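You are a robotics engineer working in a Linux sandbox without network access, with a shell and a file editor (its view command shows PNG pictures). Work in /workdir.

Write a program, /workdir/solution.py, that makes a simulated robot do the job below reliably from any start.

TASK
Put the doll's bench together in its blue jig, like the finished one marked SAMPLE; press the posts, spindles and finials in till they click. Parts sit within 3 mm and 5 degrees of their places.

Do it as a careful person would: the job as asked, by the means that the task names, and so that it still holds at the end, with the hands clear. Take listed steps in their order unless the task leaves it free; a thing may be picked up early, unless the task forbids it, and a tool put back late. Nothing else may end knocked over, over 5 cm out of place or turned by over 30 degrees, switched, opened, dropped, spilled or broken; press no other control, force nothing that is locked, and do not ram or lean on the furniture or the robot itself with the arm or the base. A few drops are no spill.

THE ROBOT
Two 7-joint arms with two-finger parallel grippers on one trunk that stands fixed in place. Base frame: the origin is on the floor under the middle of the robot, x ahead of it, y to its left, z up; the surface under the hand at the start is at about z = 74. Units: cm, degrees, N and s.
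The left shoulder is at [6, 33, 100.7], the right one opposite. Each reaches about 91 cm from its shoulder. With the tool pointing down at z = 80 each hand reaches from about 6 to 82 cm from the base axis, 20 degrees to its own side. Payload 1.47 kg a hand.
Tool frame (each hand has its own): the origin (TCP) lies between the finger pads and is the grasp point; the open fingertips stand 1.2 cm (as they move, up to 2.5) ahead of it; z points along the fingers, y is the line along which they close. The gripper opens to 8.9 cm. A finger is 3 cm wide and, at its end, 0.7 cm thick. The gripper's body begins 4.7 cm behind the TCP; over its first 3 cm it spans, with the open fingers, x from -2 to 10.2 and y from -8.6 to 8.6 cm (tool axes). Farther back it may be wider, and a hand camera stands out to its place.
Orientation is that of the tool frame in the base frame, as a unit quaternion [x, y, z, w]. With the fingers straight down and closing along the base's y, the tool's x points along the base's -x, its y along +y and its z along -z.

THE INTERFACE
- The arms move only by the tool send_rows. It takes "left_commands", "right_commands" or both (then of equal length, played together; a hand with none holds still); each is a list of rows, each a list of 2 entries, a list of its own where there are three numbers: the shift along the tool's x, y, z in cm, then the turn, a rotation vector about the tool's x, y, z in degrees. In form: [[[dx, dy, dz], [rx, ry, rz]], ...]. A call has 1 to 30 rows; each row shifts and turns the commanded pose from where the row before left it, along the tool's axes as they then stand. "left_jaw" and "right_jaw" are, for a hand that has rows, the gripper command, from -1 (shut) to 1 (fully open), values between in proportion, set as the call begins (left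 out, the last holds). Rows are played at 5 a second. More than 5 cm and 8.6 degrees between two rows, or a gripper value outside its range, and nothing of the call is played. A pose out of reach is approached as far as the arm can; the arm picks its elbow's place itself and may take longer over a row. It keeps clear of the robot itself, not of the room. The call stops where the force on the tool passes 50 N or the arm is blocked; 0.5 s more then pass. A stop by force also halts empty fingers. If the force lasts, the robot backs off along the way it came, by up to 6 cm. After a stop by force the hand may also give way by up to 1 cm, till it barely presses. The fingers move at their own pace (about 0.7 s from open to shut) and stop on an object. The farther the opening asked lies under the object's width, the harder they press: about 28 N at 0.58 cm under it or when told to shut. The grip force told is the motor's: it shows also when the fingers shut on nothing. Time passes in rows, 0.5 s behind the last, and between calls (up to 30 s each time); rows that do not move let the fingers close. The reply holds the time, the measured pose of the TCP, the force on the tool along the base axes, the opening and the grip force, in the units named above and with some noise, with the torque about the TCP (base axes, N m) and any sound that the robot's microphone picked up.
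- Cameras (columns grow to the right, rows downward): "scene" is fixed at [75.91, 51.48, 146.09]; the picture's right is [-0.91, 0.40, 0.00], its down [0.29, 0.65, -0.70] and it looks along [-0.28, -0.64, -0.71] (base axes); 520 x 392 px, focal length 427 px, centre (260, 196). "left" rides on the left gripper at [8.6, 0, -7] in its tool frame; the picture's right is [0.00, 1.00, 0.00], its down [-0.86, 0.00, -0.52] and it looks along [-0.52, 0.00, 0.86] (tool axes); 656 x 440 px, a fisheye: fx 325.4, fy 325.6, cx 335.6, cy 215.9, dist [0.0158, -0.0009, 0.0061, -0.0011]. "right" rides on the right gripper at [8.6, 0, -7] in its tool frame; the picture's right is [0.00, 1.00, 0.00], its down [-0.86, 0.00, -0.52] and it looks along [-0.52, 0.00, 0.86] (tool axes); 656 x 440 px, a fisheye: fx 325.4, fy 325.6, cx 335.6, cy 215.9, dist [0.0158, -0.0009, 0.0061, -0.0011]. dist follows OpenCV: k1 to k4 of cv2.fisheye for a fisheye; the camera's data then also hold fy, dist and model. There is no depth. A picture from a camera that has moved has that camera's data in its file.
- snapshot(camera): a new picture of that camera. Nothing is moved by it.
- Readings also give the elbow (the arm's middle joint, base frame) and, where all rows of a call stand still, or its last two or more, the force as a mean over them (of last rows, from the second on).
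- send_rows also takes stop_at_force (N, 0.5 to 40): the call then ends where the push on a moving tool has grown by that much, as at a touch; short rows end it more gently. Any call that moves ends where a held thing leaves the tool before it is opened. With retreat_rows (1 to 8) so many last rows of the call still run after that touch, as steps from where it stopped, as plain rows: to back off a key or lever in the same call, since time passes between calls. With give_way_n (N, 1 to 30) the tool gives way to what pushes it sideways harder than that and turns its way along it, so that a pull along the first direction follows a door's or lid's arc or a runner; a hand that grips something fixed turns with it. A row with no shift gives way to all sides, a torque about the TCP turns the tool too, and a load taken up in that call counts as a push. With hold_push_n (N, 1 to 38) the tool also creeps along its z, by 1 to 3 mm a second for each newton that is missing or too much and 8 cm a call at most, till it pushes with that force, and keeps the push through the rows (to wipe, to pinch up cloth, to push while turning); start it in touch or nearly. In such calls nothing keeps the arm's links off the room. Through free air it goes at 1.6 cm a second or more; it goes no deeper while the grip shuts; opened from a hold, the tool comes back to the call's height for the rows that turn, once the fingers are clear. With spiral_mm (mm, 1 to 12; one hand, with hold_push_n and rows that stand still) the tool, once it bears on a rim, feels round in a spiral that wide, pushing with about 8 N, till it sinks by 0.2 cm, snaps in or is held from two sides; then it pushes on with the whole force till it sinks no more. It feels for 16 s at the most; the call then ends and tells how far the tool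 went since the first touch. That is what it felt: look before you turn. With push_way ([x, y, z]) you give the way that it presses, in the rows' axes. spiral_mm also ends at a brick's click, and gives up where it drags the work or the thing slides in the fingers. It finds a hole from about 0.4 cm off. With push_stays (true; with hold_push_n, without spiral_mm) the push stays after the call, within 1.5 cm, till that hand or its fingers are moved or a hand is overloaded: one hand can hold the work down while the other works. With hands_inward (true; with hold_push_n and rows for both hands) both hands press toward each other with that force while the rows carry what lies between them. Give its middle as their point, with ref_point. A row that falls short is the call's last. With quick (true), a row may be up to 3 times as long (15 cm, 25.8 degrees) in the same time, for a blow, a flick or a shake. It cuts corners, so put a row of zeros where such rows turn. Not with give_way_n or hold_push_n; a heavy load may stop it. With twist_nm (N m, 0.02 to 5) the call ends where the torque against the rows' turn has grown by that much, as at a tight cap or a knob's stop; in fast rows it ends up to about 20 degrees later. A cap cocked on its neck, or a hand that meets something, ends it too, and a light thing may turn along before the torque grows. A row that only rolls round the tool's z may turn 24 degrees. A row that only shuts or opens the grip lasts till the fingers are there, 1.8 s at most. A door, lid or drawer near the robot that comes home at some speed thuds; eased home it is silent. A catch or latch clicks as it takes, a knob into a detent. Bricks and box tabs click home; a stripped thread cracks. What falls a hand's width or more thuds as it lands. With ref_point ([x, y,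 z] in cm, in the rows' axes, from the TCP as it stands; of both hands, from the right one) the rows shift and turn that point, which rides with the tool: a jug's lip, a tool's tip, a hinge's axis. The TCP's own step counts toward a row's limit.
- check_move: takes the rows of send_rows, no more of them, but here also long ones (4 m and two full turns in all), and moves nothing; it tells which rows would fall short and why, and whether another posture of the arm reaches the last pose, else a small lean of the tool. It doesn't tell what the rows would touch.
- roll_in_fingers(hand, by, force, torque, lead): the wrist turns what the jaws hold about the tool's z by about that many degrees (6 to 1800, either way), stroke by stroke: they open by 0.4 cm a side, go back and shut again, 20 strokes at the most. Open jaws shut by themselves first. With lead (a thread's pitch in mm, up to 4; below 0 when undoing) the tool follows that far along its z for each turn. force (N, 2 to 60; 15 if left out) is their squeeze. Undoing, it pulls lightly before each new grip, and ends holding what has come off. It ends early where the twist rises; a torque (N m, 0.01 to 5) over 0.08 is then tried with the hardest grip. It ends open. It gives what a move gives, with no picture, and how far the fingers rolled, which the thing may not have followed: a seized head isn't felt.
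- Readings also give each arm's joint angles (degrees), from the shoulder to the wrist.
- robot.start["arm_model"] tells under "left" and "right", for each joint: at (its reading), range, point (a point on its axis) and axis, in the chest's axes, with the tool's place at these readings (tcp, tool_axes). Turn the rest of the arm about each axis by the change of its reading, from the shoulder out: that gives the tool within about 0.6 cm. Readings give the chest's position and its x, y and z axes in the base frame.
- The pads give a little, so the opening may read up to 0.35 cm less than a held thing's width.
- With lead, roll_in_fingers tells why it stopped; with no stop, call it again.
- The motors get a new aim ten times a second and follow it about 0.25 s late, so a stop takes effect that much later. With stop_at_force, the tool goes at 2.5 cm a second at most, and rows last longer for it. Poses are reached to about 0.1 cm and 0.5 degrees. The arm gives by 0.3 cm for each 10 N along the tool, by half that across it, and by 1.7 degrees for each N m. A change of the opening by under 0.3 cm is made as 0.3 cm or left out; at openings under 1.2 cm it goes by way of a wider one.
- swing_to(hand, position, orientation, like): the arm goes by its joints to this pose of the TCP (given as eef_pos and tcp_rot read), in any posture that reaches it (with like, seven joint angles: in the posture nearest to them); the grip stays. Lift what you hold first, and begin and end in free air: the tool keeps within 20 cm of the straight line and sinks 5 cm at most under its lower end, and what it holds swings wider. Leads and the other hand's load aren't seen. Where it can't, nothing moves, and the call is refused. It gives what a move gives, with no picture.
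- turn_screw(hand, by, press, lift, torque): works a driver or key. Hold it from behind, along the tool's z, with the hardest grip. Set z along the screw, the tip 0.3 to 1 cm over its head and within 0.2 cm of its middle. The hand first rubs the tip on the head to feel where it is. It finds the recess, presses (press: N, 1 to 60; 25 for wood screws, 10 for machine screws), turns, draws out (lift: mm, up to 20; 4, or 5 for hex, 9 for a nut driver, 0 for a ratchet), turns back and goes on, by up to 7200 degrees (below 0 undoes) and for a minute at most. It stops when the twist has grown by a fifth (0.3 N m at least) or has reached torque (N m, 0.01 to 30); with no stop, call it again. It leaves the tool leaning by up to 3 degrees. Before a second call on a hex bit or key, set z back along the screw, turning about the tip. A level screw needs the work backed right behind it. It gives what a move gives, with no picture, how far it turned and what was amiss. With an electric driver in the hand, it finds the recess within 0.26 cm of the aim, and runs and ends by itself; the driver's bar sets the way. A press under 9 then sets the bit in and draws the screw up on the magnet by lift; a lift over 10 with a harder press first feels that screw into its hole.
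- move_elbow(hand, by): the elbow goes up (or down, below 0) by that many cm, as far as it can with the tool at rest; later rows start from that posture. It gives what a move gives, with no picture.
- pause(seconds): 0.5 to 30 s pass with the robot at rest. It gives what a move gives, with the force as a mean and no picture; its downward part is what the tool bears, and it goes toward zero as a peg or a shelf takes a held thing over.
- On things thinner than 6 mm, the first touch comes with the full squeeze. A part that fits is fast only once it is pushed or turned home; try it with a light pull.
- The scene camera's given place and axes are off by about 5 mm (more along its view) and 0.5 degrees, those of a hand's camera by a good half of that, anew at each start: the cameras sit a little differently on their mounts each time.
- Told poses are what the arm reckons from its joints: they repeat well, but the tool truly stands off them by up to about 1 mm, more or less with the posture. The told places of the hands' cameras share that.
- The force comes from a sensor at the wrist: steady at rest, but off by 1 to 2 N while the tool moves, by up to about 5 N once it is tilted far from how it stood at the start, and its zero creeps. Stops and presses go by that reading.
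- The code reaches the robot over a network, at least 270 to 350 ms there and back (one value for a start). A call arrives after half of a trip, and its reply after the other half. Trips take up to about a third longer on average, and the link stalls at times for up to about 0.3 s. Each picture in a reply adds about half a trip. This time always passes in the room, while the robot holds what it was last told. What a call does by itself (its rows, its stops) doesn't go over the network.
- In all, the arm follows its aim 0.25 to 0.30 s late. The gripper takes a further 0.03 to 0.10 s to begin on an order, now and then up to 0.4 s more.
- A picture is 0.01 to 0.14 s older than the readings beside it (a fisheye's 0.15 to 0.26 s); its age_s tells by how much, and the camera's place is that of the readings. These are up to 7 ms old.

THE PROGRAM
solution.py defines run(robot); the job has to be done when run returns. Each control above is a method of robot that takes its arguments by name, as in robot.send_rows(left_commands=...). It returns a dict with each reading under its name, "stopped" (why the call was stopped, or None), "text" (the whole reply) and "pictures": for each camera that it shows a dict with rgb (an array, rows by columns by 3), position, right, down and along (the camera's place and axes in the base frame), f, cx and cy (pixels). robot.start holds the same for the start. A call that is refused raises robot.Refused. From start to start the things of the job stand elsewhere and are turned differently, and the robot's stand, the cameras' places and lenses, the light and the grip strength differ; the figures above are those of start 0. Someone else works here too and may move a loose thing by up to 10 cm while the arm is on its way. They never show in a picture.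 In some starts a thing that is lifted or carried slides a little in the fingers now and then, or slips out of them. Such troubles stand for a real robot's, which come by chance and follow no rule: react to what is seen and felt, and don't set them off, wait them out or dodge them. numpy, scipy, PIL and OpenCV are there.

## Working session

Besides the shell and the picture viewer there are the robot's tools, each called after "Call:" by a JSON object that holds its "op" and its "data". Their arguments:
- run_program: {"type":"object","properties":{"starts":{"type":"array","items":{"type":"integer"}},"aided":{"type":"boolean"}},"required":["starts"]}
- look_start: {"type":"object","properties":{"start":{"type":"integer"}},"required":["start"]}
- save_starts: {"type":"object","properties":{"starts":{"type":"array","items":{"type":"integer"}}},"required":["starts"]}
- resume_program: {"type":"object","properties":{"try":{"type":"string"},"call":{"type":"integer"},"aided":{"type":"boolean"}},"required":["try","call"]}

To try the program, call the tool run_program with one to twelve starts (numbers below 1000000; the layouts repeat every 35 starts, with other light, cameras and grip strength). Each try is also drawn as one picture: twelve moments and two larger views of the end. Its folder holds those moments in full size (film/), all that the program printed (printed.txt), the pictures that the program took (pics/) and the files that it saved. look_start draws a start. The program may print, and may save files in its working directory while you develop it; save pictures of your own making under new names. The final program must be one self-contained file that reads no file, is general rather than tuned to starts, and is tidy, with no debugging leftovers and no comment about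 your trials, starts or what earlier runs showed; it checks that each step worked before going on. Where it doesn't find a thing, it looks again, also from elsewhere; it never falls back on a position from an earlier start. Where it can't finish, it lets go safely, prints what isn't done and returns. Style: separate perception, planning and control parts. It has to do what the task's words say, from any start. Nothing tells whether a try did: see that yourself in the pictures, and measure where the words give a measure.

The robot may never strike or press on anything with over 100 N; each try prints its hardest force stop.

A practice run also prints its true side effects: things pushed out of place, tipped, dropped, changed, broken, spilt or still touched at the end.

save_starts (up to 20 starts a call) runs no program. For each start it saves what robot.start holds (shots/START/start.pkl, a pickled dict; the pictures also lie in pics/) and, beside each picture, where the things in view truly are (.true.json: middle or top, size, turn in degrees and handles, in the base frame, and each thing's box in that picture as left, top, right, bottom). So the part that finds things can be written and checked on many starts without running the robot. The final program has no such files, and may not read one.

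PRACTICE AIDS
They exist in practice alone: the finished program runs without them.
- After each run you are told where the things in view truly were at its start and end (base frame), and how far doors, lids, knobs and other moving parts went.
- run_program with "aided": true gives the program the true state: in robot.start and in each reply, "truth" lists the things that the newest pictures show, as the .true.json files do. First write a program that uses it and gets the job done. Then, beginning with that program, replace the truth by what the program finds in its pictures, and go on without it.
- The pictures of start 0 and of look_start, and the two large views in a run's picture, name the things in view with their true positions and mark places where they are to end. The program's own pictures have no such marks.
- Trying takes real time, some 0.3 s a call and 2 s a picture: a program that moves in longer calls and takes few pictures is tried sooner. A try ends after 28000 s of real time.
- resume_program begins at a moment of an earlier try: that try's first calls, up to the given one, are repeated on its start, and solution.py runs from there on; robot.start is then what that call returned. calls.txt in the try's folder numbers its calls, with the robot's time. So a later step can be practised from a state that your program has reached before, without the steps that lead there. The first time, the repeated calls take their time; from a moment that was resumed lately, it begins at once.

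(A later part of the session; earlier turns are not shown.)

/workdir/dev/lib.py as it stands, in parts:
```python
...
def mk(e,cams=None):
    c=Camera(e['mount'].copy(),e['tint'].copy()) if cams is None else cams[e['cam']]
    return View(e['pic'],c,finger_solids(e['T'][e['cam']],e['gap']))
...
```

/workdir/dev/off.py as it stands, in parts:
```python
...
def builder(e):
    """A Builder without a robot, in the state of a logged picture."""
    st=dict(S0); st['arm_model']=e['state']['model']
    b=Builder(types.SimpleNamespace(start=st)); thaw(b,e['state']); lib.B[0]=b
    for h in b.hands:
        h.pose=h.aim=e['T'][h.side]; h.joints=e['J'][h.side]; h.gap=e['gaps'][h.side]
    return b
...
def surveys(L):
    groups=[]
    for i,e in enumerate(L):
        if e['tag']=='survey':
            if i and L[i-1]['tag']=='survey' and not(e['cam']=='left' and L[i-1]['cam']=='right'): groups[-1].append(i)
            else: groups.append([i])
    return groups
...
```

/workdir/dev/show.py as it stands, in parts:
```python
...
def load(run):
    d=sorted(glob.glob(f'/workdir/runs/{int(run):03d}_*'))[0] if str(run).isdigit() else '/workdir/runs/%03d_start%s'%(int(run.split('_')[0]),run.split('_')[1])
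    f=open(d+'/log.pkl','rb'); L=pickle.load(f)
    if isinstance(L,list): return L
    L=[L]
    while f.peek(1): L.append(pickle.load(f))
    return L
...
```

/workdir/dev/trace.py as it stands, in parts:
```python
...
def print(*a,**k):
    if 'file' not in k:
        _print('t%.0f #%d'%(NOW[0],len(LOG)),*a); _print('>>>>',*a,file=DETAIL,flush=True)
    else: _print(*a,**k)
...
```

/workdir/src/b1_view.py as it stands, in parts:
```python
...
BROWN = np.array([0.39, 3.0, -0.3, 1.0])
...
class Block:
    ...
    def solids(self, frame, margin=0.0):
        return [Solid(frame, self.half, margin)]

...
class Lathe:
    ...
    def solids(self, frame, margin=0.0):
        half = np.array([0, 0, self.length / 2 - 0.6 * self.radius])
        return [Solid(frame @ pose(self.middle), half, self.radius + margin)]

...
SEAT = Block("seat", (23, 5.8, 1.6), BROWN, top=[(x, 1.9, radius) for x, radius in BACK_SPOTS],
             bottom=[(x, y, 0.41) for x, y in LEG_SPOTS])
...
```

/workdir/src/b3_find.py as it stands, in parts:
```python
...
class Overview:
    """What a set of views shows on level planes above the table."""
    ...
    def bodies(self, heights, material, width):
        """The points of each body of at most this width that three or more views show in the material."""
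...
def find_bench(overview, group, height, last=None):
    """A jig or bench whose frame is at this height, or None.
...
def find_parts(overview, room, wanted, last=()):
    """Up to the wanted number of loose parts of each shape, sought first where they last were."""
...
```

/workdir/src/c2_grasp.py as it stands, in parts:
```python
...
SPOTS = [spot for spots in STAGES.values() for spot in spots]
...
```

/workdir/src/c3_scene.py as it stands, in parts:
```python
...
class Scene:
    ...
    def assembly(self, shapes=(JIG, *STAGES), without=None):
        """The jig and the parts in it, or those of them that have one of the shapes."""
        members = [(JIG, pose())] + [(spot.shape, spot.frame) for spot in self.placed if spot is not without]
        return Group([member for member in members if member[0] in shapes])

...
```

```bash
cd /workdir && cat src/b2_fit.py src/e1_look.py
```

```text
# ======================================================================================
# Perception: fitting shapes to pictures
# ======================================================================================

SAMPLING = 0.5      # pixels between the colours read across an edge


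def modes(shift, twist, axes=np.eye(3)):
    """The six ways of being off (shift, turn in radians), as columns one spread long."""
    return block_diag(axes * shift, axes * np.radians(twist))


def motion(step, pivot):
    """The move by a step (shift, turn in radians about the pivot)."""
    rotation = turn(np.degrees(step[3:]))
    return pose(pivot + step[:3] - rotation @ pivot, rotation)


@dataclass
class Guess:
    """A shape at a pose that may be off by the spreads (shift in cm, turn in degrees)."""
    shape: object
    frame: np.ndarray
    shift: object = 0.2
    twist: object = 2.0
    axes: np.ndarray = field(default_factory=lambda: np.eye(3))     # along which they count
    pivot: np.ndarray = field(default_factory=lambda: np.zeros(3))  # in the shape's frame
    support: float = 0.0    # share of the edges in view that the pictures bear out
    seen: int = 0           # number of edge points in view

    @property
    def middle(self):
        return place(self.frame, self.shape.middle)

    @property
    def evidence(self):
        return (self.support - 0.4) * self.seen

    def borne_out(self, least):
        """Whether it has this much support; the faint edges of a pale part need less."""
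        return self.seen > 20 and self.support > least - 0.08 * (self.shape is SPINDLE)

    def solids(self, margin=0.0):
        return self.shape.solids(self.frame, margin)

    def modes(self):
        return modes(self.shift, self.twist, self.axes)

    def move(self, amounts):
        self.frame = motion(self.modes() @ amounts, place(self.frame, self.pivot)) @ self.frame


class Probe:
    """The colours of a view along short lines across the edges of a guess."""

    def __init__(self, view, guess, blockers, reach):
        frame, self.view = guess.frame, view
        edges = edges_of(guess.shape, frame, view.eye)
        across = np.cross(unit(edges.points - view.eye), unit(edges.directions))
        keep = view.shows(edges.points, blockers) & (np.linalg.norm(across, axis=1) > 0.25)
        across = unit(across) * np.sign((across * edges.outward).sum(1, keepdims=True))
        self.points, self.across, self.kinds = edges.points[keep], across[keep], edges.kinds[keep]
        self.pixel = np.linalg.norm(self.points - view.eye, axis=1, keepdims=True) / view.focal[0]
        self.slopes = self.slopes_about(place(frame, guess.pivot)) @ guess.modes()
        self.offsets = np.arange(-reach, reach + SAMPLING / 2, SAMPLING)
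        self.scores = self.contrast = np.zeros((0, len(self.offsets)))
        if keep.any():
            self._read(edges.materials[keep, None])

    def slopes_about(self, pivot):
        """By how many pixels the edge points move for a shift, and for a turn about the pivot."""
        return np.hstack([self.across, np.cross(self.points - pivot, self.across)]) / self.pixel

    def _read(self, materials):
        view, margin = self.view, 4
        middle = view.project(self.points)
        step = view.project(self.points + self.pixel * self.across) - middle
        offsets = self.offsets[0] + SAMPLING * np.arange(-margin, len(self.offsets) + margin)
        colours = view.colours(middle[:, None] + offsets[:, None] * step[:, None])
        like = likeness(view.tints(colours), materials)
        inside, outside = like[:, :-2 * margin], like[:, 2 * margin:]
        change = colours[:, margin + 1:1 - margin] - colours[:, margin - 1:-1 - margin]
        self.contrast = norm(change)
        strength = np.tanh(self.contrast / (0.16 * colours[:, margin:-margin].mean(-1) + 8))
        sharpest = maximum_filter1d(self.contrast, 7, axis=1)
        strength *= (self.contrast / (sharpest + 1e-6)) ** 2
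        kinds, lighter = self.kinds[:, None], change.sum(-1) < 0
        alike = outside * ~(lighter & (materials == PALE).all(-1))     # pale wood outshines the table
        self.scores = strength * inside * np.select(
            [kinds == OUTLINE, kinds == CREASE], [1 - 0.5 * alike, 0.6 * outside], lighter)

    def rate(self, amounts, blur):
        """How well the edges would be borne out after each of these moves of the guess."""
        scores = grey_dilation(self.scores, structure=-(np.arange(-8, 9)[None] / blur / 4) ** 2)
        index = np.rint((amounts @ self.slopes.T - self.offsets[0]) / SAMPLING).astype(int)
        index = np.clip(index, 0, len(self.offsets) - 1)
        return scores[np.arange(len(scores)), index].sum(1)

    def matches(self, blur):
        """For each point, the offset in pixels of the edge that suits it best, and its score."""
        rows = np.arange(len(self.scores))
        left, middle, right = self.contrast[:, :-2], self.contrast[:, 1:-1], self.contrast[:, 2:]
        scores = self.scores[:, 1:-1] * ((middle >= left) & (middle > right))
        best = (scores / (1 + (self.offsets[1:-1] / blur) ** 2)).argmax(1)
        left, middle, right = left[rows, best], middle[rows, best], right[rows, best]
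        fraction = np.clip((right - left) / np.maximum(4 * middle - 2 * left - 2 * right, 1e-6), -1, 1)
        return self.offsets[1:-1][best] + SAMPLING * fraction, scores[rows, best]


def search(guess, views, blockers):
    """Moves a guess to where its edges are best borne out, within its spreads."""
    chance, moved = np.random.default_rng(0), np.zeros(6)
    for scale in (1.0, 0.3):
        probes = [Probe(view, guess, blockers, 1) for view in views]
        blurs = [np.linalg.norm(probe.slopes, axis=1) for probe in probes]
        if not sum(map(len, blurs)):
            break
        blur = scale * np.percentile(np.concatenate(blurs), 80)
        probes = [Probe(view, guess, blockers, np.ceil(min(3 * blur + 2, 45))) for view in views]
        probes = [probe for probe in probes if len(probe.points)]
        count = sum(len(probe.points) for probe in probes)
        best = np.zeros((1, 6))
        for narrowing in (1.2, 0.5, 0.25, 0.12):
            tries = best[chance.integers(len(best), size=500)]
            tries = np.vstack([best, tries + scale * narrowing * chance.normal(size=tries.shape)])
            rating = sum(probe.rate(tries, max(blur * narrowing / 3, 0.7)) for probe in probes)
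            best = tries[np.argsort(0.008 * ((tries + moved) ** 2).sum(1) - rating / count)[:10]]
        guess.move(best[0])
        moved += best[0]
    return moved


def fit(guesses, views, blockers=(), mount=(0.0, 0.0)):
    """Brings the guesses into line with the views.

    Each view may give way by its slack. With mount (cm, degrees) the place of the camera on its
    hand is corrected as well.
    """
    def in_front(guess):
        return sum((other.solids() for other in guesses if other is not guess), list(blockers))

    # The unknowns, in units of their spreads: six for each guess, each view and the mount, and
    # one for each guess by which blur makes its outline seem wider or narrower.
    count = len(guesses) + len(views) + 1
    size, camera = 6 * count + len(guesses), views[0].camera
    total = np.zeros(size)
    for g, guess in enumerate(guesses):
        total[6 * g:6 * g + 6] = search(guess, views, in_front(guess))
    for v, view in enumerate(views, len(guesses)):
        shift = view.eye - place(inverse(view.correction), view.eye)
        so_far = [*shift, *np.radians(turn_vector(view.correction[:3, :3]))]
        total[6 * v:6 * v + 6] = np.linalg.pinv(modes(*view.slack)) @ so_far
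    for reach, blur in ((4, 2.5), (3, 1.5), (2.5, 1.0), (2.5, 1.0)):
        pieces = [(np.zeros((0, size)), [], [], [])]
        for (g, guess), (v, view) in product(enumerate(guesses), enumerate(views, len(guesses))):
            probe = Probe(view, guess, in_front(guess), reach)
            if len(probe.points):
                block, own = np.zeros((len(probe.points), size)), -probe.slopes_about(view.eye)
                block[:, 6 * g:6 * g + 6] = probe.slopes
                block[:, 6 * v:6 * v + 6] = own @ modes(*view.slack)
                block[:, 6 * count - 6:6 * count] = own @ modes(*mount, view.frame[:3, :3])
                block[:, 6 * count + g] = 0.15 * (probe.kinds == OUTLINE)
                pieces.append((block, *probe.matches(blur), [g] * len(block)))
        rows, offsets, scores, owners = map(np.concatenate, zip(*pieces))
        total[6 * count:] = 0
        step = np.zeros(size)
        for _ in range(6):
            weights = scores / (1 + ((offsets - rows @ step) / (0.6 * blur)) ** 2) ** 2
            step = np.linalg.solve(rows.T * weights @ rows + np.eye(size),
                                   rows.T * weights @ offsets - total)
        total += step
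        amounts = step[:6 * count].reshape(count, 6)
        borne_out = (scores > 0.25) & (np.abs(offsets - rows @ step) < 1.0)
        for g, guess in enumerate(guesses):
            guess.move(amounts[g])
            guess.seen = int((owners == g).sum())
            guess.support = borne_out[owners == g].sum() / max(guess.seen, 1)
        for view, own in zip(views, amounts[len(guesses):]):
            view.correction = motion(modes(*view.slack) @ own, view.eye) @ view.correction
        camera.mount = camera.mount @ motion(modes(*mount) @ amounts[-1], np.zeros(3))


def register(view, guess, slack, blockers=()):
    """Corrects a view so that it agrees on the guess; False if it doesn't bear the guess out."""
    own = replace(guess, shift=0.4, twist=1.0, axes=np.eye(3))
    fit([own], [view], blockers)
    view.correction = guess.frame @ inverse(own.frame) @ view.correction
    view.slack = slack
    return own.support > 0.5 and own.seen > 60


def calibrate(guess, views):
    """Finds how a camera sits on its hand, from views of one thing at different angles."""
    views = [view for view in views if register(view, guess, (0.04, 0.1))]
    if len(views) < 3:
        return False
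    for _ in range(2):
        fit([guess], views, mount=(0.3, 0.4))
    return guess.support > 0.7


# ======================================================================================
# The job: looking
# ======================================================================================

SURVEY = [(48, 42), (48, 24), (48, 7), (74, 7), (94, 12), (74, 24), (74, 42)]   # on each hand's own side
ALL_THINGS = Solid(pose([60, 0, 70]), np.array([60, 90, 22]))           # before they have been seen


class Lookout:
    """Takes the pictures that are needed, and keeps the scene true to them."""

    def __init__(self, hands, scene):
        self.hands, self.scene = hands, scene
        self.sweeps = 0
        self.uncalibrated = list(hands)
        self.watching = False       # whether the free hand stands where it sees the other's work

    def obstacles(self):
        return self.scene.obstacles() if self.scene.room else [ALL_THINGS, FAR_SIDE]

    def go_see(self, hand, target, tilts, distances, preference, obstacles, blockers=()):
        """Takes the camera to a good place for seeing the target; False if there is none."""
        if not hand.load:
            hand.prepare(FULL_OPENING, obstacles)
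        poses, solids = viewpoints(target, tilts, distances), [*obstacles, *blockers]
        rays = sight_lines(poses, target)[1][:, 0]
        costs = rate(hand.chain, poses, np.vstack([hand.skin(), gripper_skin(0)]), solids + hand.other.solids(), 2.0)
        costs += preference(poses, unit(rays)) + norm(rays) / 10 + turn_angles(poses, hand.pose) / 150
        return hand.visit(poses, costs, obstacles, False) is not None

    def views_around(self, hand, target, count, tilts, distances):
        """Views of the target from sides that differ."""
        views, stops = [], []
        blockers = [solid for solid in self.obstacles() if solid.distances(target) > 0.3]

        def novelty(poses, _):
            return (-np.min([np.full(len(poses), 120)] + [turn_angles(poses, s) for s in stops], 0) / 20
                    - 5 * in_sight(poses, hand.gap, target[None], blockers))

        for _ in range(count):
            if self.go_see(hand, target, tilts, distances, novelty, self.obstacles()):
                views.append(hand.look())
                stops.append(hand.pose)
        return views

    def sweep(self, hand):
        """Views of the hand's side of the table, from other places at each survey."""
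        views, shift = [], 4 * heading(137 * self.sweeps) * (self.sweeps > 0)
        for x, y in SURVEY:
            if self.go_see(hand, shift + [x, y * hand.outward, TABLE_TOP + 1], (0, 12, 24, 38), (32, 37),
                           lambda _, rays: 5 * np.linalg.norm(rays[:, :2], axis=1),
                           [ALL_THINGS, *self.obstacles()]):
                views.append(hand.look())
                views[-1].blockers += hand.held().solids(0.5) if hand.load else []
        hand.stand_aside([ALL_THINGS, *self.obstacles()])
        if views and hand in self.uncalibrated:
            balance(views)
        return views

    def survey(self, hands):
        """Finds the jig anew and, given both hands, the loose parts; it sweeps again if any is missing."""
        scene, views = self.scene, []
        wanted = Counter(spot.shape for spot in SPOTS if spot not in scene.placed)
        wanted.subtract(hand.load.shape for hand in self.hands if hand.load)
        for _ in range(2):
            TAG[0] = "survey"
            views += [view for hand in hands for view in self.sweep(hand)]
            self.sweeps += 1
            height = scene.bench[2, 3] if scene.room else TABLE_TOP + MAT_THICKNESS + JIG.half[2]
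            bench = find_bench(Overview(views), scene.assembly(without=scene.doubtful), height, scene.bench)
            if bench is None:
                raise Setback("the jig was not found")
            scene.bench = bench.frame
            if len(hands) < 2:
                break
            if self.uncalibrated:
                self.map_room(bench, views, wanted)
                self.calibrate(bench)
                self.map_room(bench, views, wanted)
            else:
                overview = Overview(views, bench.solids() + scene.room.fixtures)
                scene.loose = find_parts(overview, scene.room, wanted, scene.loose)
            NOTE("survey", self)
            if len(scene.loose) == sum(wanted.values()):
                break

    def map_room(self, jig, views, wanted):
        """Finds the things that stay where they are, and the loose parts among them."""
        room = find_room(Overview(views), jig, Group([(spot.shape, spot.frame) for spot in SPOTS]))
        if room is None:
            raise Setback("the mat was not found")
        overview = Overview(views, jig.solids() + room.fixtures)
        parts = find_parts(overview, room, wanted, self.scene.loose)
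        room.fixtures += find_racks(overview, room, parts)
        self.scene.bench, self.scene.room, self.scene.loose = jig.frame, room, parts

    def calibrate(self, bench):
        TAG[0] = "calib"
        for hand in list(self.uncalibrated):
            views = self.views_around(hand, place(bench.frame, JIG.half * Z), 5, (10, 25, 45), (21,))
            hand.park(self.obstacles())
            if not calibrate(bench, views):
                hand.camera.mount = pose()
                raise Setback(f"the {hand.side} camera's views of the jig don't agree")
            self.uncalibrated.remove(hand)

    def refit(self, part, rivals, views):
        """Corrects a loose part by the best of the rival guesses."""
        best = best_of(rivals, views, self.scene.room.fixtures + self.scene.things(part))
        NOTE("refit", part, best)
        if not best.borne_out(0.48):
            raise Setback(f"the {part.shape.name} is no longer where it was seen")
        part.frame = best.frame

    def study(self, hand, part):
        """Finds from near by just how a part lies."""
        TAG[0] = "study"
        reach = (15, 19) if part.shape is FINIAL else (19, 24)
        views = self.views_around(hand, part.middle, 2 + overturned(part), (15, 35, 50), reach)
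        if not views:
            raise Setback(f"the {part.shape.name} can't be seen from near by")
        along = part.frame[:3, :3] @ lie_of(part)[0][0]
        rivals = list(lying_guesses(part.shape, part.middle, bearing(along), self.scene.room.floor))
        middle = part.shape.middle
        for flip in (0, 180) if isinstance(part.shape, Lathe) else (0,):
            frame = part.frame @ pose(middle, turn(Y * flip)) @ pose(-middle)
            rivals.append(Guess(part.shape, frame, 0.3, 3, pivot=middle))
        self.refit(part, rivals, views)

    def recheck(self, hand, part):
        """Makes sure, from just above a part, that it is still there, and corrects its place."""
        TAG[0] = "recheck"
        twist = 0.7 if stands(part) else [0.3, 0.3, 12 / np.linalg.norm(part.solids()[0].half) ** 0.5 / 4]
        guess = Guess(part.shape, part.frame, [0.2, 0.2, 0.04], twist, pivot=part.shape.middle)
        self.refit(part, [guess], [hand.look()])

    def follow(self, hand):
        """Where the other hand's load is, by a picture from this one."""
        TAG[0] = "follow"
        held = hand.other.held()
        seen = best_of([Guess(held.shape, held.frame, 0.3, 2, pivot=hand.other.load.grip.hold[:3, 3])], [hand.look()])
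        NOTE("refit", held, seen)
        return seen if seen.support > 0.6 and seen.seen > 40 else held

    def watch(self, hand, spot):
        """Has the free hand look at the other's work from the side."""
        part = Guess(spot.shape, shifted(hand.held().frame, (0.3 - HOVER) * Z))
        target = place(part.frame, spot.mating_points().mean(0))
        sight = unit(target - place(hand.pose, CAMERA_PLACE))
        lowered = [replace(solid, frame=shifted(solid.frame, -(HOVER + spot.depth) * Z))
                   for solid in hand.solids()]

        def preference(poses, rays):
            return (3 * np.abs(rays @ sight) - 1.5 * rays[:, 2]
                    + sight_costs(self.scene, spot, part, poses, FULL_OPENING, hand.solids(False)))

        distances = (16, 20, 25, 31, 38) if isinstance(spot.shape, Lathe) else (22, 28, 35)
        self.watching = self.go_see(hand.other, target, (30, 45, 60, 75, 85), distances, preference,
                                    self.obstacles(), lowered)
        NOTE("watch", self, hand, target)

    def look_at_work(self, hand):
        return [hand.look(), hand.other.look()] if self.watching else [hand.look()]

    def compare(self, spot, rivals, views):
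        """The best of the guesses at a part near its spot; the bench is corrected along with it."""
        scene = self.scene
        level = pose(scene.bench[:3, 3], turn(Z * bearing(scene.bench[:3, 0])))
        base = Guess(scene.assembly(spot.base, spot), level, 0.25, [0.4, 0.4, 0.7], pivot=spot.frame[2, 3] * Z)
        others = scene.assembly(set(STAGES) - set(spot.base), spot).solids(level)
        hidden = others + rivals[0].solids(0.25)
        fit([base], views[:1], hidden)
        views = views[:1] + [view for view in views[1:] if register(view, base, (0.25, 0.5), hidden)]
        part = best_of(rivals, views, others + base.solids(), 0.08)
        fit([base, part], views, others)
        NOTE("compare", base, part, rivals, views, spot)
        if base.support < 0.5:
            raise Setback("the bench was not seen where it had been")
        scene.bench = base.frame
        return part

    def measure(self, hand, spot):
        """Finds how the load sits in the fingers; the tool's pose with the load home, or None."""
        TAG[0] = "measure"
        held, grip = hand.held(), hand.load.grip
        rivals = [Guess(held.shape, held.frame, [shift, 0.06, shift], [0.8, twist, 0.8],
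                        hand.pose[:3, :3], place(grip.hold, 1.5 * Z))
                  for shift, twist in ((0.2, 1.5), (0.7, 7))]
        part = self.compare(spot, rivals, self.look_at_work(hand))
        moved = norm(place(part.frame, spot.mating_points()) - place(held.frame, spot.mating_points()))
        if not part.borne_out(0.45 if moved.max() < 0.15 else 0.57):
            return None
        hand.load = hand.load._replace(grip=grip._replace(hold=inverse(part.frame) @ hand.pose))
        return spot.nearest(self.scene.bench, part.frame) @ hand.load.grip.hold

    def judge(self, views):
        """Settles whether the doubtful part sits in its spot; False if it isn't made out at all."""
        scene, spot = self.scene, self.scene.doubtful
        frame = scene.bench @ spot.frame
        rivals = [Guess(spot.shape, shifted(frame, Z * up), shift, twist)
                  for up, shift, twist in ((0.2 * spot.clicks, 0.1, 1), (spot.depth, 0.4, 4))]
        part = self.compare(spot, rivals, views)
        if not part.borne_out(0.5):
            return False
        home = spot.nearest(scene.bench, part.frame)
        misses = place(part.frame, spot.mating_points()) - place(home, spot.mating_points())
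        if (np.abs(misses) > [0.25, 0.25, 0.25 + 0.25 * spot.clicks]).any() or distance(part.frame, home)[1] > 5:
            scene.unplace(spot)
            scene.loose.append(part)
        scene.doubtful = None
        return True

    def inspect(self):
        """Looks at the doubtful part from several sides."""
        TAG[0] = "inspect"
        scene, spot = self.scene, self.scene.doubtful
        target = place(scene.bench @ spot.frame, spot.shape.middle)
        hand = max(self.hands, key=lambda own: own.outward * target[1])
        hand.other.park(self.obstacles())
        views = self.views_around(hand, target, 3, (45, 60, 75), (20, 26))
        if not views:
            raise Setback(f"the {spot.shape.name} can't be seen from near by")
        if not self.judge(views):
            scene.unplace(spot)
            raise Setback(f"the {spot.shape.name} did not stay in its place")
```

```bash
cd /workdir && cat src/e2_job.py; cat dev/t31.py; cat dev/t23.py
```

```text
# ======================================================================================
# The job: building
# ======================================================================================

PRESSING_FORCE, HOLDING_FORCE = 38, 8
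MOST_STEPS, MOST_SETBACKS, MOST_PRESSES, MOST_MISSES = 150, 16, 4, 3


class Builder:
    """Carries out the steps, and checks each of them."""

    def __init__(self, robot):
        self.hands = left, right = Hand(robot, "left"), Hand(robot, "right")
        left.other, right.other = right, left
        self.scene = Scene()
        self.lookout = Lookout(self.hands, self.scene)
        self.presses = Counter()
        self.misses = 0             # tries at taking a part since the last one that was taken
        self.prepared = set()       # the shapes before whose turn the way has been cleared

    def park(self, hand):
        """Takes a hand out of the way, after the other one if that blocks it."""
        self.lookout.watching, obstacles = False, self.lookout.obstacles()
        try:
            hand.stand_aside(obstacles)
        except NoWay:
            hand.other.stand_aside(obstacles)
            hand.stand_aside(obstacles)

    def plan_pickup(self, hands, parts, spots):
        direct = spots and direct_pickup(self.scene, hands, parts, spots)
        return direct or moving_pickup(self.scene, hands, parts)

    def pick(self, pickup):
        """Looks at a part from near by, takes it and lifts it."""
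        scene, hand, part = self.scene, pickup.hand, pickup.part
        NOTE("pick", pickup)
        self.misses += 1
        self.park(hand.other)
        if not stands(part):
            self.lookout.study(hand, part)
            pickup = self.plan_pickup([hand], [part], pickup.spot and [pickup.spot])
            NOTE("pick", pickup)
            if not pickup:
                return
        grip, before = pickup.grip, part.frame
        hand.prepare(grip.opening, scene.obstacles())
        hand.travel(shifted(pickup.tool, APPROACH * Z), scene.obstacles())
        self.lookout.recheck(hand, part)
        spin = turn(Z * turn_vector(part.frame[:3, :3] @ before[:3, :3].T)[2] * (not stands(part)))
        middle = place(before, part.shape.middle)
        tool = pose(part.middle + spin @ (pickup.tool[:3, 3] - middle), spin @ pickup.tool[:3, :3])
        hand.line(shifted(tool, (APPROACH - 0.5) * Z))
        to_floor = isinstance(part.shape, Lathe) and not stands(part)
        if hand.touch(shifted(tool, -0.4 * to_floor * Z), 3.5, 0.3):
            if hand.pose[2, 3] > tool[2, 3] + 0.4:
                raise Setback(f"the fingers met something on their way down to the {part.shape.name}")
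            hand.play([shifted(hand.pose, 0.08 * Z)])
        hand.take(Load(part.shape, grip, lie_of(part), pickup.spot))
        scene.loose, self.misses = [other for other in scene.loose if other is not part], 0
        hand.rise(APPROACH)

    def shove(self, part):
        """Pushes a lying part out of a tight or far place, and looks where it has got to."""
        plans = shoving_plans(self.scene, self.hands, part)
        if not plans:
            raise Setback(f"no way was found to get at the {part.shape.name}")
        _, hand, start, end = plans[0]
        NOTE("shove", plans[0], part)
        hand.chain.shun(start)
        self.park(hand.other)
        hand.prepare(0, self.scene.obstacles())
        hand.travel(shifted(start, APPROACH * Z), self.scene.obstacles())
        if hand.touch(start, 3.5, 0.3):
            hand.play([shifted(hand.pose, 0.15 * Z)])
        way = end[:3, 3] - start[:3, 3]
        hand.touch(shifted(hand.aim, way), 10, 0.5)
        hand.play([shifted(hand.pose, -0.5 * unit(way))])
        self.withdraw()
        self.lookout.survey(self.hands)

    def fetch(self, shape):
        """Takes a part of this shape, a fallen one first, or else makes room for taking one."""
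        scene = self.scene
        parts = sorted((part for part in scene.loose if part.shape is shape), key=stands)
        if not parts:
            raise Setback(f"no {shape.name} was found")
        lying, spots = [part for part in parts if not stands(part)], scene.open_spots(shape)
        pickup = lying and self.plan_pickup(self.hands, lying, spots)
        if not pickup and len(lying) < len(parts):
            pickup = self.plan_pickup(self.hands, parts[len(lying):], spots)
        if not pickup and lying:
            hand = max(self.hands, key=lambda own: own.outward * lying[0].middle[1])
            self.park(hand.other)
            self.lookout.study(hand, lying[0])
            pickup = self.plan_pickup(self.hands, lying[:1], spots)
        pickup = pickup or clearing_pickup(scene, self.hands, parts[0])
        part = pickup.part if pickup else parts[0]
        if pickup and (self.misses < MOST_MISSES or stands(part)):
            self.pick(pickup)
        elif stands(part):
            raise Setback(f"no way was found to get at the {shape.name}")
        else:
            self.misses = 0
            self.shove(part)

    def put_down(self, hand):
        """Lays the load down where it can be taken well."""
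        scene, load = self.scene, hand.load
        self.park(hand.other)
        poses, costs, frames = put_down_poses(scene, hand)
        k = hand.visit([shifted(tool, APPROACH * Z) for tool in poses], costs, scene.obstacles())
        if k is None:
            raise Setback(f"no free place was found for the {load.shape.name}")
        NOTE("put_down", frames[k], costs[k])
        hand.touch(shifted(poses[k], -1.0 * Z), 3.5, 0.3)
        hand.release()
        scene.loose.append(Guess(load.shape, frames[k]))
        hand.rise(APPROACH)

    def hand_over(self, hand):
        """Passes the load to the other hand, which takes it from its upper side."""
        taker, load, obstacles = hand.other, hand.load, self.scene.obstacles()
        self.park(taker)
        plans = hand_over_plans(self.scene, hand)
        k = hand.visit([frame @ load.grip.hold for _, frame, _ in plans], [cost for cost, *_ in plans], obstacles)
        if k is None:
            return self.put_down(hand)
        grip = plans[k][2]
        NOTE("hand_over", plans[k])
        taker.prepare(grip.opening + 1.5, obstacles)
        taker.travel(backed(hand.held().frame @ grip.hold), obstacles)
        tool = self.lookout.follow(taker).frame @ grip.hold
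        taker.line(backed(tool))
        if taker.touch(tool, 4):
            taker.line(backed(tool), 1.2)
            raise Setback(f"the fingers met something on their way to the {load.shape.name}")
        taker.take(Load(load.shape, grip, load.shape.lies()[0], self.scene.next_spot(load.shape)))
        hand.release()
        hand.line(backed(hand.aim), 1.2)

    def bring_over(self, hand, spot):
        """Takes the load to just above its spot; False if that can't be done as it is held."""
        scene, grip = self.scene, hand.load.grip
        self.park(hand.other)
        frames = np.array([shifted(frame, (spot.depth + 0.3) * Z) for frame in spot.frames(scene.bench)])
        poses = np.array([shifted(frame, (HOVER - 0.3) * Z) @ grip.hold for frame in frames])
        costs = place_costs(scene, hand, spot, [grip])[0] + turn_angles(poses, hand.pose) / 300
        costs += sight_costs(scene, spot, Guess(spot.shape, frames[0]), frames @ grip.hold, hand.gap, []) / 2
        if hand.visit(poses, costs, scene.obstacles()) is None:
            return False
        self.lookout.watch(hand, spot)
        return True

    def lower(self, hand, spot, home):
        """Lets the load down into its spot; True if it went in."""
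        below = shifted(hand.aim, (home[2, 3] - hand.pose[2, 3] - 0.7) * Z)
        for force in (3, 6, 10):
            hand.touch(below, force, 0.15)
            depth = spot.depth + home[2, 3] - hand.pose[2, 3]
            NOTE("lower", force, depth, hand)
            if depth > spot.depth - 0.35:
                break
        return depth > max(ENTRY, spot.depth - 0.5)

    def guide_in(self, hand, spot):
        """Lines the load up by the pictures of both hands and lowers it; True if it went in."""
        for attempt in range(6):
            home = self.lookout.measure(hand, spot)
            if home is None:
                break
            tips = place(inverse(hand.load.grip.hold), spot.mating_points())
            entry = shifted(home, (spot.depth + 0.3) * Z)
            misses = place(entry, tips) - place(hand.pose, tips)
            NOTE("miss", misses)
            if (np.abs(misses) > np.array([0.06, 0.06, 0.3]) + 0.02 * attempt).any():
                hand.settle(entry, tips)
            elif self.lower(hand, spot, home):
                return True
            else:
                hand.line(shifted(entry, Z), 1.0)
        return False

    def insert(self, hand):
        """Puts the load into its spot, if need be from other sides; else it is to be taken anew."""
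        scene, spot = self.scene, hand.load.spot
        hand.clicked = False
        for attempt in range(3):
            if not self.bring_over(hand, spot):
                break
            try:
                if (self.lookout.watching or attempt == 2) and self.guide_in(hand, spot):
                    hand.release()
            finally:
                if not hand.load:   # let go, or slipped out right over the spot
                    scene.placed.append(spot)
                    scene.doubtful = spot
            if not hand.load:
                scene.clicked += [spot] if spot.clicks and hand.clicked else []
                hand.rise(APPROACH)
                TAG[0] = "judge"
                self.lookout.judge(self.lookout.look_at_work(hand))
                return
            for own in self.hands:
                own.chain.shun(own.pose)
            hand.rise(HOVER)
        hand.load = hand.load._replace(spot=None)

    def press(self, spot):
        """Presses a part in with the shut fingertips till it clicks."""
        plans = pressing_plans(self.scene, self.hands, spot)
        if not plans:
            raise Setback(f"no way was found to press the {spot.shape.name}")
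        _, hand, tool, rest = plans[0]
        NOTE("press", plans[0])
        self.park(hand.other)
        for own, goal in [(hand, tool)] + ([] if rest is None else [(hand.other, rest)]):
            own.prepare(0, self.scene.obstacles())
            own.travel(shifted(goal, HOVER * Z), self.scene.obstacles())
        if rest is not None:
            if not hand.other.touch(shifted(rest, -0.8 * Z), 3, 0.2):
                raise Setback("the holding hand did not feel the bench")
            hand.other.bear_down(HOLDING_FORCE)
        hand.clicked, self.scene.doubtful = False, spot
        if not hand.touch(shifted(tool, -0.9 * Z), 3, 0.2):
            raise Setback(f"the {spot.shape.name} was not felt in its place")
        hand.push(PRESSING_FORCE)
        self.presses[spot] += 1
        if hand.clicked:
            self.scene.clicked.append(spot)
            self.scene.doubtful = None
        hand.line(shifted(tool, HOVER * Z), 1.0)
        if rest is not None:
            hand.other.line(shifted(rest, HOVER * Z), 1.0)
        if not hand.clicked:
            raise Setback(f"the {spot.shape.name} did not click")

    def step(self):
        """Does the next thing that is to be done; False if there is none."""
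        scene = self.scene
        loaded = next((hand for hand in self.hands if hand.load), None)
        shape = next((shape for shape in STAGES if scene.open_spots(shape)), None)
        unpressed = [spot for spot in scene.unpressed() if self.presses[spot] < MOST_PRESSES]
        if loaded and loaded.load.spot:
            self.insert(loaded)
        elif loaded:
            (self.hand_over if loaded.load.overturned else self.put_down)(loaded)
        elif scene.doubtful:
            self.lookout.inspect()
        elif unpressed:
            self.press(unpressed[0])
        elif shape is None:
            return False
        elif shape not in self.prepared:
            pickup = self.misses < MOST_MISSES and early_pickup(scene, self.hands, shape)
            if pickup:
                self.pick(pickup)
            else:
                self.prepared.add(shape)
                self.misses = 0
        else:
            self.fetch(shape)
        return True

    def withdraw(self):
        """Lifts the hands off whatever they were at, and takes them to their rests."""
        for hand in self.hands:
            hand.aim = hand.pose
            if self.scene.room and hand.pose[2, 3] < hand.rest[2, 3] - 1:
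                hand.touch(hand.chain.drawn_in(shifted(hand.pose, APPROACH * Z)), 12, 0.5)
        for hand in sorted(self.hands, key=lambda own: distance(own.pose, own.rest)[0]):
            self.park(hand)

    def work(self):
        """Goes through the steps; after a setback it withdraws and looks again.

        A hand that holds something joins in the looking only if the work is stuck.
        """
        steps, stuck = 0, False
        for _ in range(MOST_SETBACKS):
            before = steps
            try:
                self.withdraw()
                self.lookout.survey([hand for hand in self.hands if stuck or not hand.load])
                while steps < MOST_STEPS and self.step():
                    steps += 1
                return
            except (Setback, self.hands[0].robot.Refused) as setback:
                print(f"Setback: {setback}")
                stuck = steps == before
                for hand in self.hands:
                    hand.chain.shun(hand.pose)

    def finish(self):
        """Lays down what is still held, takes the hands clear and tells what is left undone."""
        for action in [lambda h=hand: h.load and self.put_down(h) for hand in self.hands] + [self.withdraw]:
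            try:
                action()
            except (Setback, self.hands[0].robot.Refused) as setback:
                print(f"Setback: {setback}")
        undone = [f"{spot.shape.name} not in place" for spot in SPOTS if spot not in self.scene.placed]
        undone += [f"{spot.shape.name} not clicked in" for spot in self.scene.unpressed()]
        print("Not done: " + ", ".join(undone) if undone else "The bench is put together.")


def run(robot):
    builder = Builder(robot)
    builder.work()
    builder.finish()
from off import *
def renew(s):
    s.room.mat.half[:2]+=0.5
    f=s.room.fixtures
    if f[0].half[0]<15: F=f[0].frame@pose([0,0,1.0]); f.append(Solid(F@pose(SAMPLE_BOXES[2][0]),np.array(SAMPLE_BOXES[2][1])))
for a in sys.argv[1:]:
    run,ws=a.split(':'); L=load(run); G=surveys(L); import resource
    for w in eval(ws):
        g=G[w]; b=builder(L[g[-1]]); cams={h.side:h.camera for h in b.hands}; s=b.scene
        if int(run.split('_')[0])<27: renew(s)
        V=[mk(L[k],cams) for k in g]; bench=find_bench(Overview(V),s.assembly(),s.bench[2,3],s.bench); s.bench=bench.frame
        o=Overview(V,bench.solids()+s.room.fixtures)
        wanted=Counter(x.shape for x in SPOTS if x not in s.placed); t=time.time()
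        P=find_parts(o,s.room,wanted,s.loose)
        T={tuple(t['centre']):t for k in g for t in L[k].get('truth') or []}
        print(run,w,'t%.0f'%(time.time()-t),'MB %.0f'%(resource.getrusage(0).ru_maxrss/1024),'missing',sum(wanted.values())-len(P))
        for p in P:
            if not(stands(p) and abs(p.middle[2]-79.5)<0.4) and p.shape in RODS or not T or min(norm(np.array(list(T))-p.middle))>0.3:
                print('   ',p.shape.name,p.middle.round(1),'tilt %.0f sup %.2f'%(angle_between(p.frame[:3,2],Z),p.support),T and [(t['centre'],t['tilt']) for t in [min(T.values(),key=lambda t:norm(t['centre']-p.middle))]],flush=True)
# find parts in the recorded first surveys and compare with the truth
from off import *
import sys
def tru(s): return truth(int(s)%35)
for run in sys.argv[1:]:
    L=load(run); n=next(i for i,e in enumerate(L) if e['tag']!='survey'); e=next(x for x in L if x['tag'] not in('survey','calib'))
    b=builder(e); cams={h.side:h.camera for h in b.hands}; V=[mk(x,cams) for x in L[:n]]; t=time.time()
    jig=find_bench(Overview(V),Group([(JIG,pose())]),76.7); b.scene.placed=[]
    b.lookout.map_room(jig,V,Counter(x.shape for x in SPOTS)); s=b.scene; T=tru(run.split('_')[1])
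    errs=[min(norm(p.middle-t['centre']) for t in T) for p in s.loose]
    print(run,'t%.0f'%(time.time()-t),len(s.loose),'worst %.2f'%max(errs),'least sup %.2f'%min(p.support for p in s.loose),[(r.frame[:2,3].round(1).tolist(),(2*r.half).round(1).tolist()) for r in s.room.fixtures if r.half[2]<5],flush=True)
```

```bash
cd /workdir/dev && cat off.py && cat t32.py && cat > t33.py <<'EOF'
from off import *
L=load('27_121'); G=surveys(L)
for w in (1,2,3):
    g=G[w]; b=builder(L[g[-1]]); cams={h.side:h.camera for h in b.hands}; s=b.scene
    V=[mk(L[k],cams) for k in g]; bench=find_bench(Overview(V),s.assembly(),s.bench[2,3],s.bench); s.bench=bench.frame
    o=Overview(V,bench.solids()+s.room.fixtures)
    wanted=Counter(x.shape for x in SPOTS if x not in s.placed)
    P=find_parts(o,s.room,{k:v for k,v in wanted.items() if k is not SEAT}|{SEAT:0},[p for p in s.loose if p.shape is not SEAT])
    T={tuple(t['centre']):t for k in g for t in L[k].get('truth') or []}
    print(w,len(g),[(t['centre'],t['tilt']) for t in T.values() if 'seat' in t['name']])
    rest = Overview(o.views, [replace(solid, radius=solid.radius + 0.2) for solid in o.known])
    for points in rest.bodies(s.room.mat_top + np.arange(0.6, 20, 1.1), BROWN, 8.8):
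        along = np.linalg.svd(points - points.mean(0), full_matrices=False)[2][0]
        low, high = np.percentile((points - points.mean(0)) @ along, [1, 99])
        print('  ',len(points),(points.mean(0)+along*low).round(1),(points.mean(0)+along*high).round(1),round(high-low,1))
EOF
OMP_NUM_THREADS=1 timeout 550 python3 t33.py
```

```text
from lib import *
import types,lib,time
exec(open('/workdir/dev/trace.py').read().replace("DETAIL=open('detail.txt','w') if __name__!='lib' else sys.stdout","DETAIL=sys.stdout").split('_print=print')[0],lib.__dict__)
from lib import *
S0=start(0)
def builder(e):
    """A Builder without a robot, in the state of a logged picture."""
    st=dict(S0); st['arm_model']=e['state']['model']
    b=Builder(types.SimpleNamespace(start=st)); thaw(b,e['state']); lib.B[0]=b
    for h in b.hands:
        h.pose=h.aim=e['T'][h.side]; h.joints=e['J'][h.side]; h.gap=e['gaps'][h.side]
    return b
def stepstate(run,k):
    a,s=run.split('_'); st=pickle.load(open('/workdir/runs/%03d_start%s/steps.pkl'%(int(a),s),'rb'))[k]
    S=dict(S0); S['arm_model']=st['model']; b=Builder(types.SimpleNamespace(start=S)); thaw(b,st); lib.B[0]=b
    for h in b.hands: put(h,h.rest)
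    return b
def put(h,T): h.pose=h.aim=T; h.joints=h.chain.postures([T])[0][0]
def fake():
    def go(self,path):
        j=self.joints
        for f in path: (j,),_=self.chain.descend(f[None],j[None],8)
        self.pose=self.aim=path[-1]; self.joints=j
    Hand.go=go; Hand.swing=lambda s,g,j:put(s,g); Hand.grip=lambda s,g:setattr(s,'gap',g)
def lean(T): return round(angle_between(T[:3,2],-Z))
def tp(T): return '%s z%s x%s'%(T[:3,3].round(1),T[:3,2].round(2),T[:3,0].round(2))
def surveys(L):
    groups=[]
    for i,e in enumerate(L):
        if e['tag']=='survey':
            if i and L[i-1]['tag']=='survey' and not(e['cam']=='left' and L[i-1]['cam']=='right'): groups[-1].append(i)
            else: groups.append([i])
    return groups
def overview(run,w):
    L=load(run); g=surveys(L)[w]; b=builder(L[g[-1]]); cams={h.side:h.camera for h in b.hands}; s=b.scene
    V=[mk(L[k],cams) for k in g]; bench=find_bench(Overview(V),s.assembly(),s.bench[2,3],s.bench); s.bench=bench.frame
    return b,Overview(V,bench.solids()+s.room.fixtures)
def mosaic(o,z):
    pts=o.points(z); acc=0; W=0
    for v,(t,l,w) in zip(o.views,o.layer(z)): w=w.astype(float)**6+1e-9*v.shows(pts); acc=acc+w[...,None]*v.colours(v.project(pts)); W=W+w[...,None]
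    return (acc/(W+1e-12)).astype(np.uint8)[::-1,:,::-1].copy()
def grey(a): return cv2.cvtColor((np.clip(a,0,1)[::-1]*255).astype(np.uint8),cv2.COLOR_GRAY2BGR)
def zoom(v,p,r=45,sc=3):
    u=v.project(np.array([p],float))[0]; im=cv2.getRectSubPix(v.image[...,::-1].astype(np.uint8),(2*r,2*r),tuple(map(float,u)))
    return cv2.resize(im,None,fx=sc,fy=sc,interpolation=cv2.INTER_CUBIC)
from off import *
for run,w in (('26_80',2),('26_86',2)):
    b,o=overview(run,w); s=b.scene
    for h in b.hands: put(h,h.rest); h.gap=8.9
    s.loose=find_parts(o,s.room,Counter(x.shape for x in SPOTS if x not in s.placed),s.loose)
    p=direct_pickup(s,b.hands,[q for q in s.loose if q.shape is LEG],s.open_spots(LEG)); print(p.cost,p.part.middle,tp(p.tool))Traceback (most recent call last):
  File "/workdir/dev/t33.py", line 8, in <module>
    P=find_parts(o,s.room,{k:v for k,v in wanted.items() if k is not SEAT}|{SEAT:0},[p for p in s.loose if p.shape is not SEAT])
  File "/workdir/src/b3_find.py", line 309, in find_parts
    for guesses in () if enough(shape) else proposals(overview, room, shape):
                         ~~~~~~^^^^^^^
  File "/workdir/src/b3_find.py", line 301, in enough
    return sum(part.shape is shape and part.support > 0.6 for part in found) >= wanted[shape]
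                                                                                ~~~~~~^^^^^^^
KeyError: <lib.Lathe object at 0x7f354d91b230>
```

```bash
cd /workdir/dev && sed -i 's/P=find_parts(o,s.room,{k:v for k,v in wanted.items() if k is not SEAT}|{SEAT:0},/wanted[SEAT]=0; P=find_parts(o,s.room,wanted,/' t33.py && OMP_NUM_THREADS=1 timeout 550 python3 t33.py
```

```text
1 14 [([53.7, 12.3, 80.7], 31)]
   1905 [ 82.  -18.2  76.8] [85.7  3.1 77.1] 21.6
   3223 [44.9 14.5 75. ] [63.2  9.8 86.7] 22.2
   27 [68.  24.4 83.3] [68.1 24.4 76.7] 6.6
   52 [68.1 30.5 83.3] [68.2 30.5 76.7] 6.6
2 14 [([53.7, 12.3, 80.7], 31)]
   2001 [ 82.1 -18.1  77. ] [85.8  3.  76.9] 21.4
   3256 [44.9 14.6 74.9] [63.2 10.1 86.5] 22.0
   31 [68.  24.5 76.7] [68.1 24.5 83.3] 6.6
   52 [68.1 30.5 76.7] [68.2 30.6 83.3] 6.6
   36 [ 26.9 -12.1  81.1] [26.9 -1.8 81.1] 10.3
   29 [27.8 -9.1 82.2] [27.8 -0.9 82.2] 8.2
3 14 [([53.7, 12.3, 80.7], 31)]
   2110 [ 82.1 -18.1  77. ] [85.8  3.  77.3] 21.4
   374 [45.9 11.2 76.3] [46.2 17.5 75.7] 6.3
   39 [68.1 24.5 76.7] [68.1 24.4 83.3] 6.6
   56 [68.1 30.6 83.3] [68.1 30.6 76.7] 6.6
   2431 [49.5 13.5 78. ] [63.1  9.7 86.7] 16.6
```

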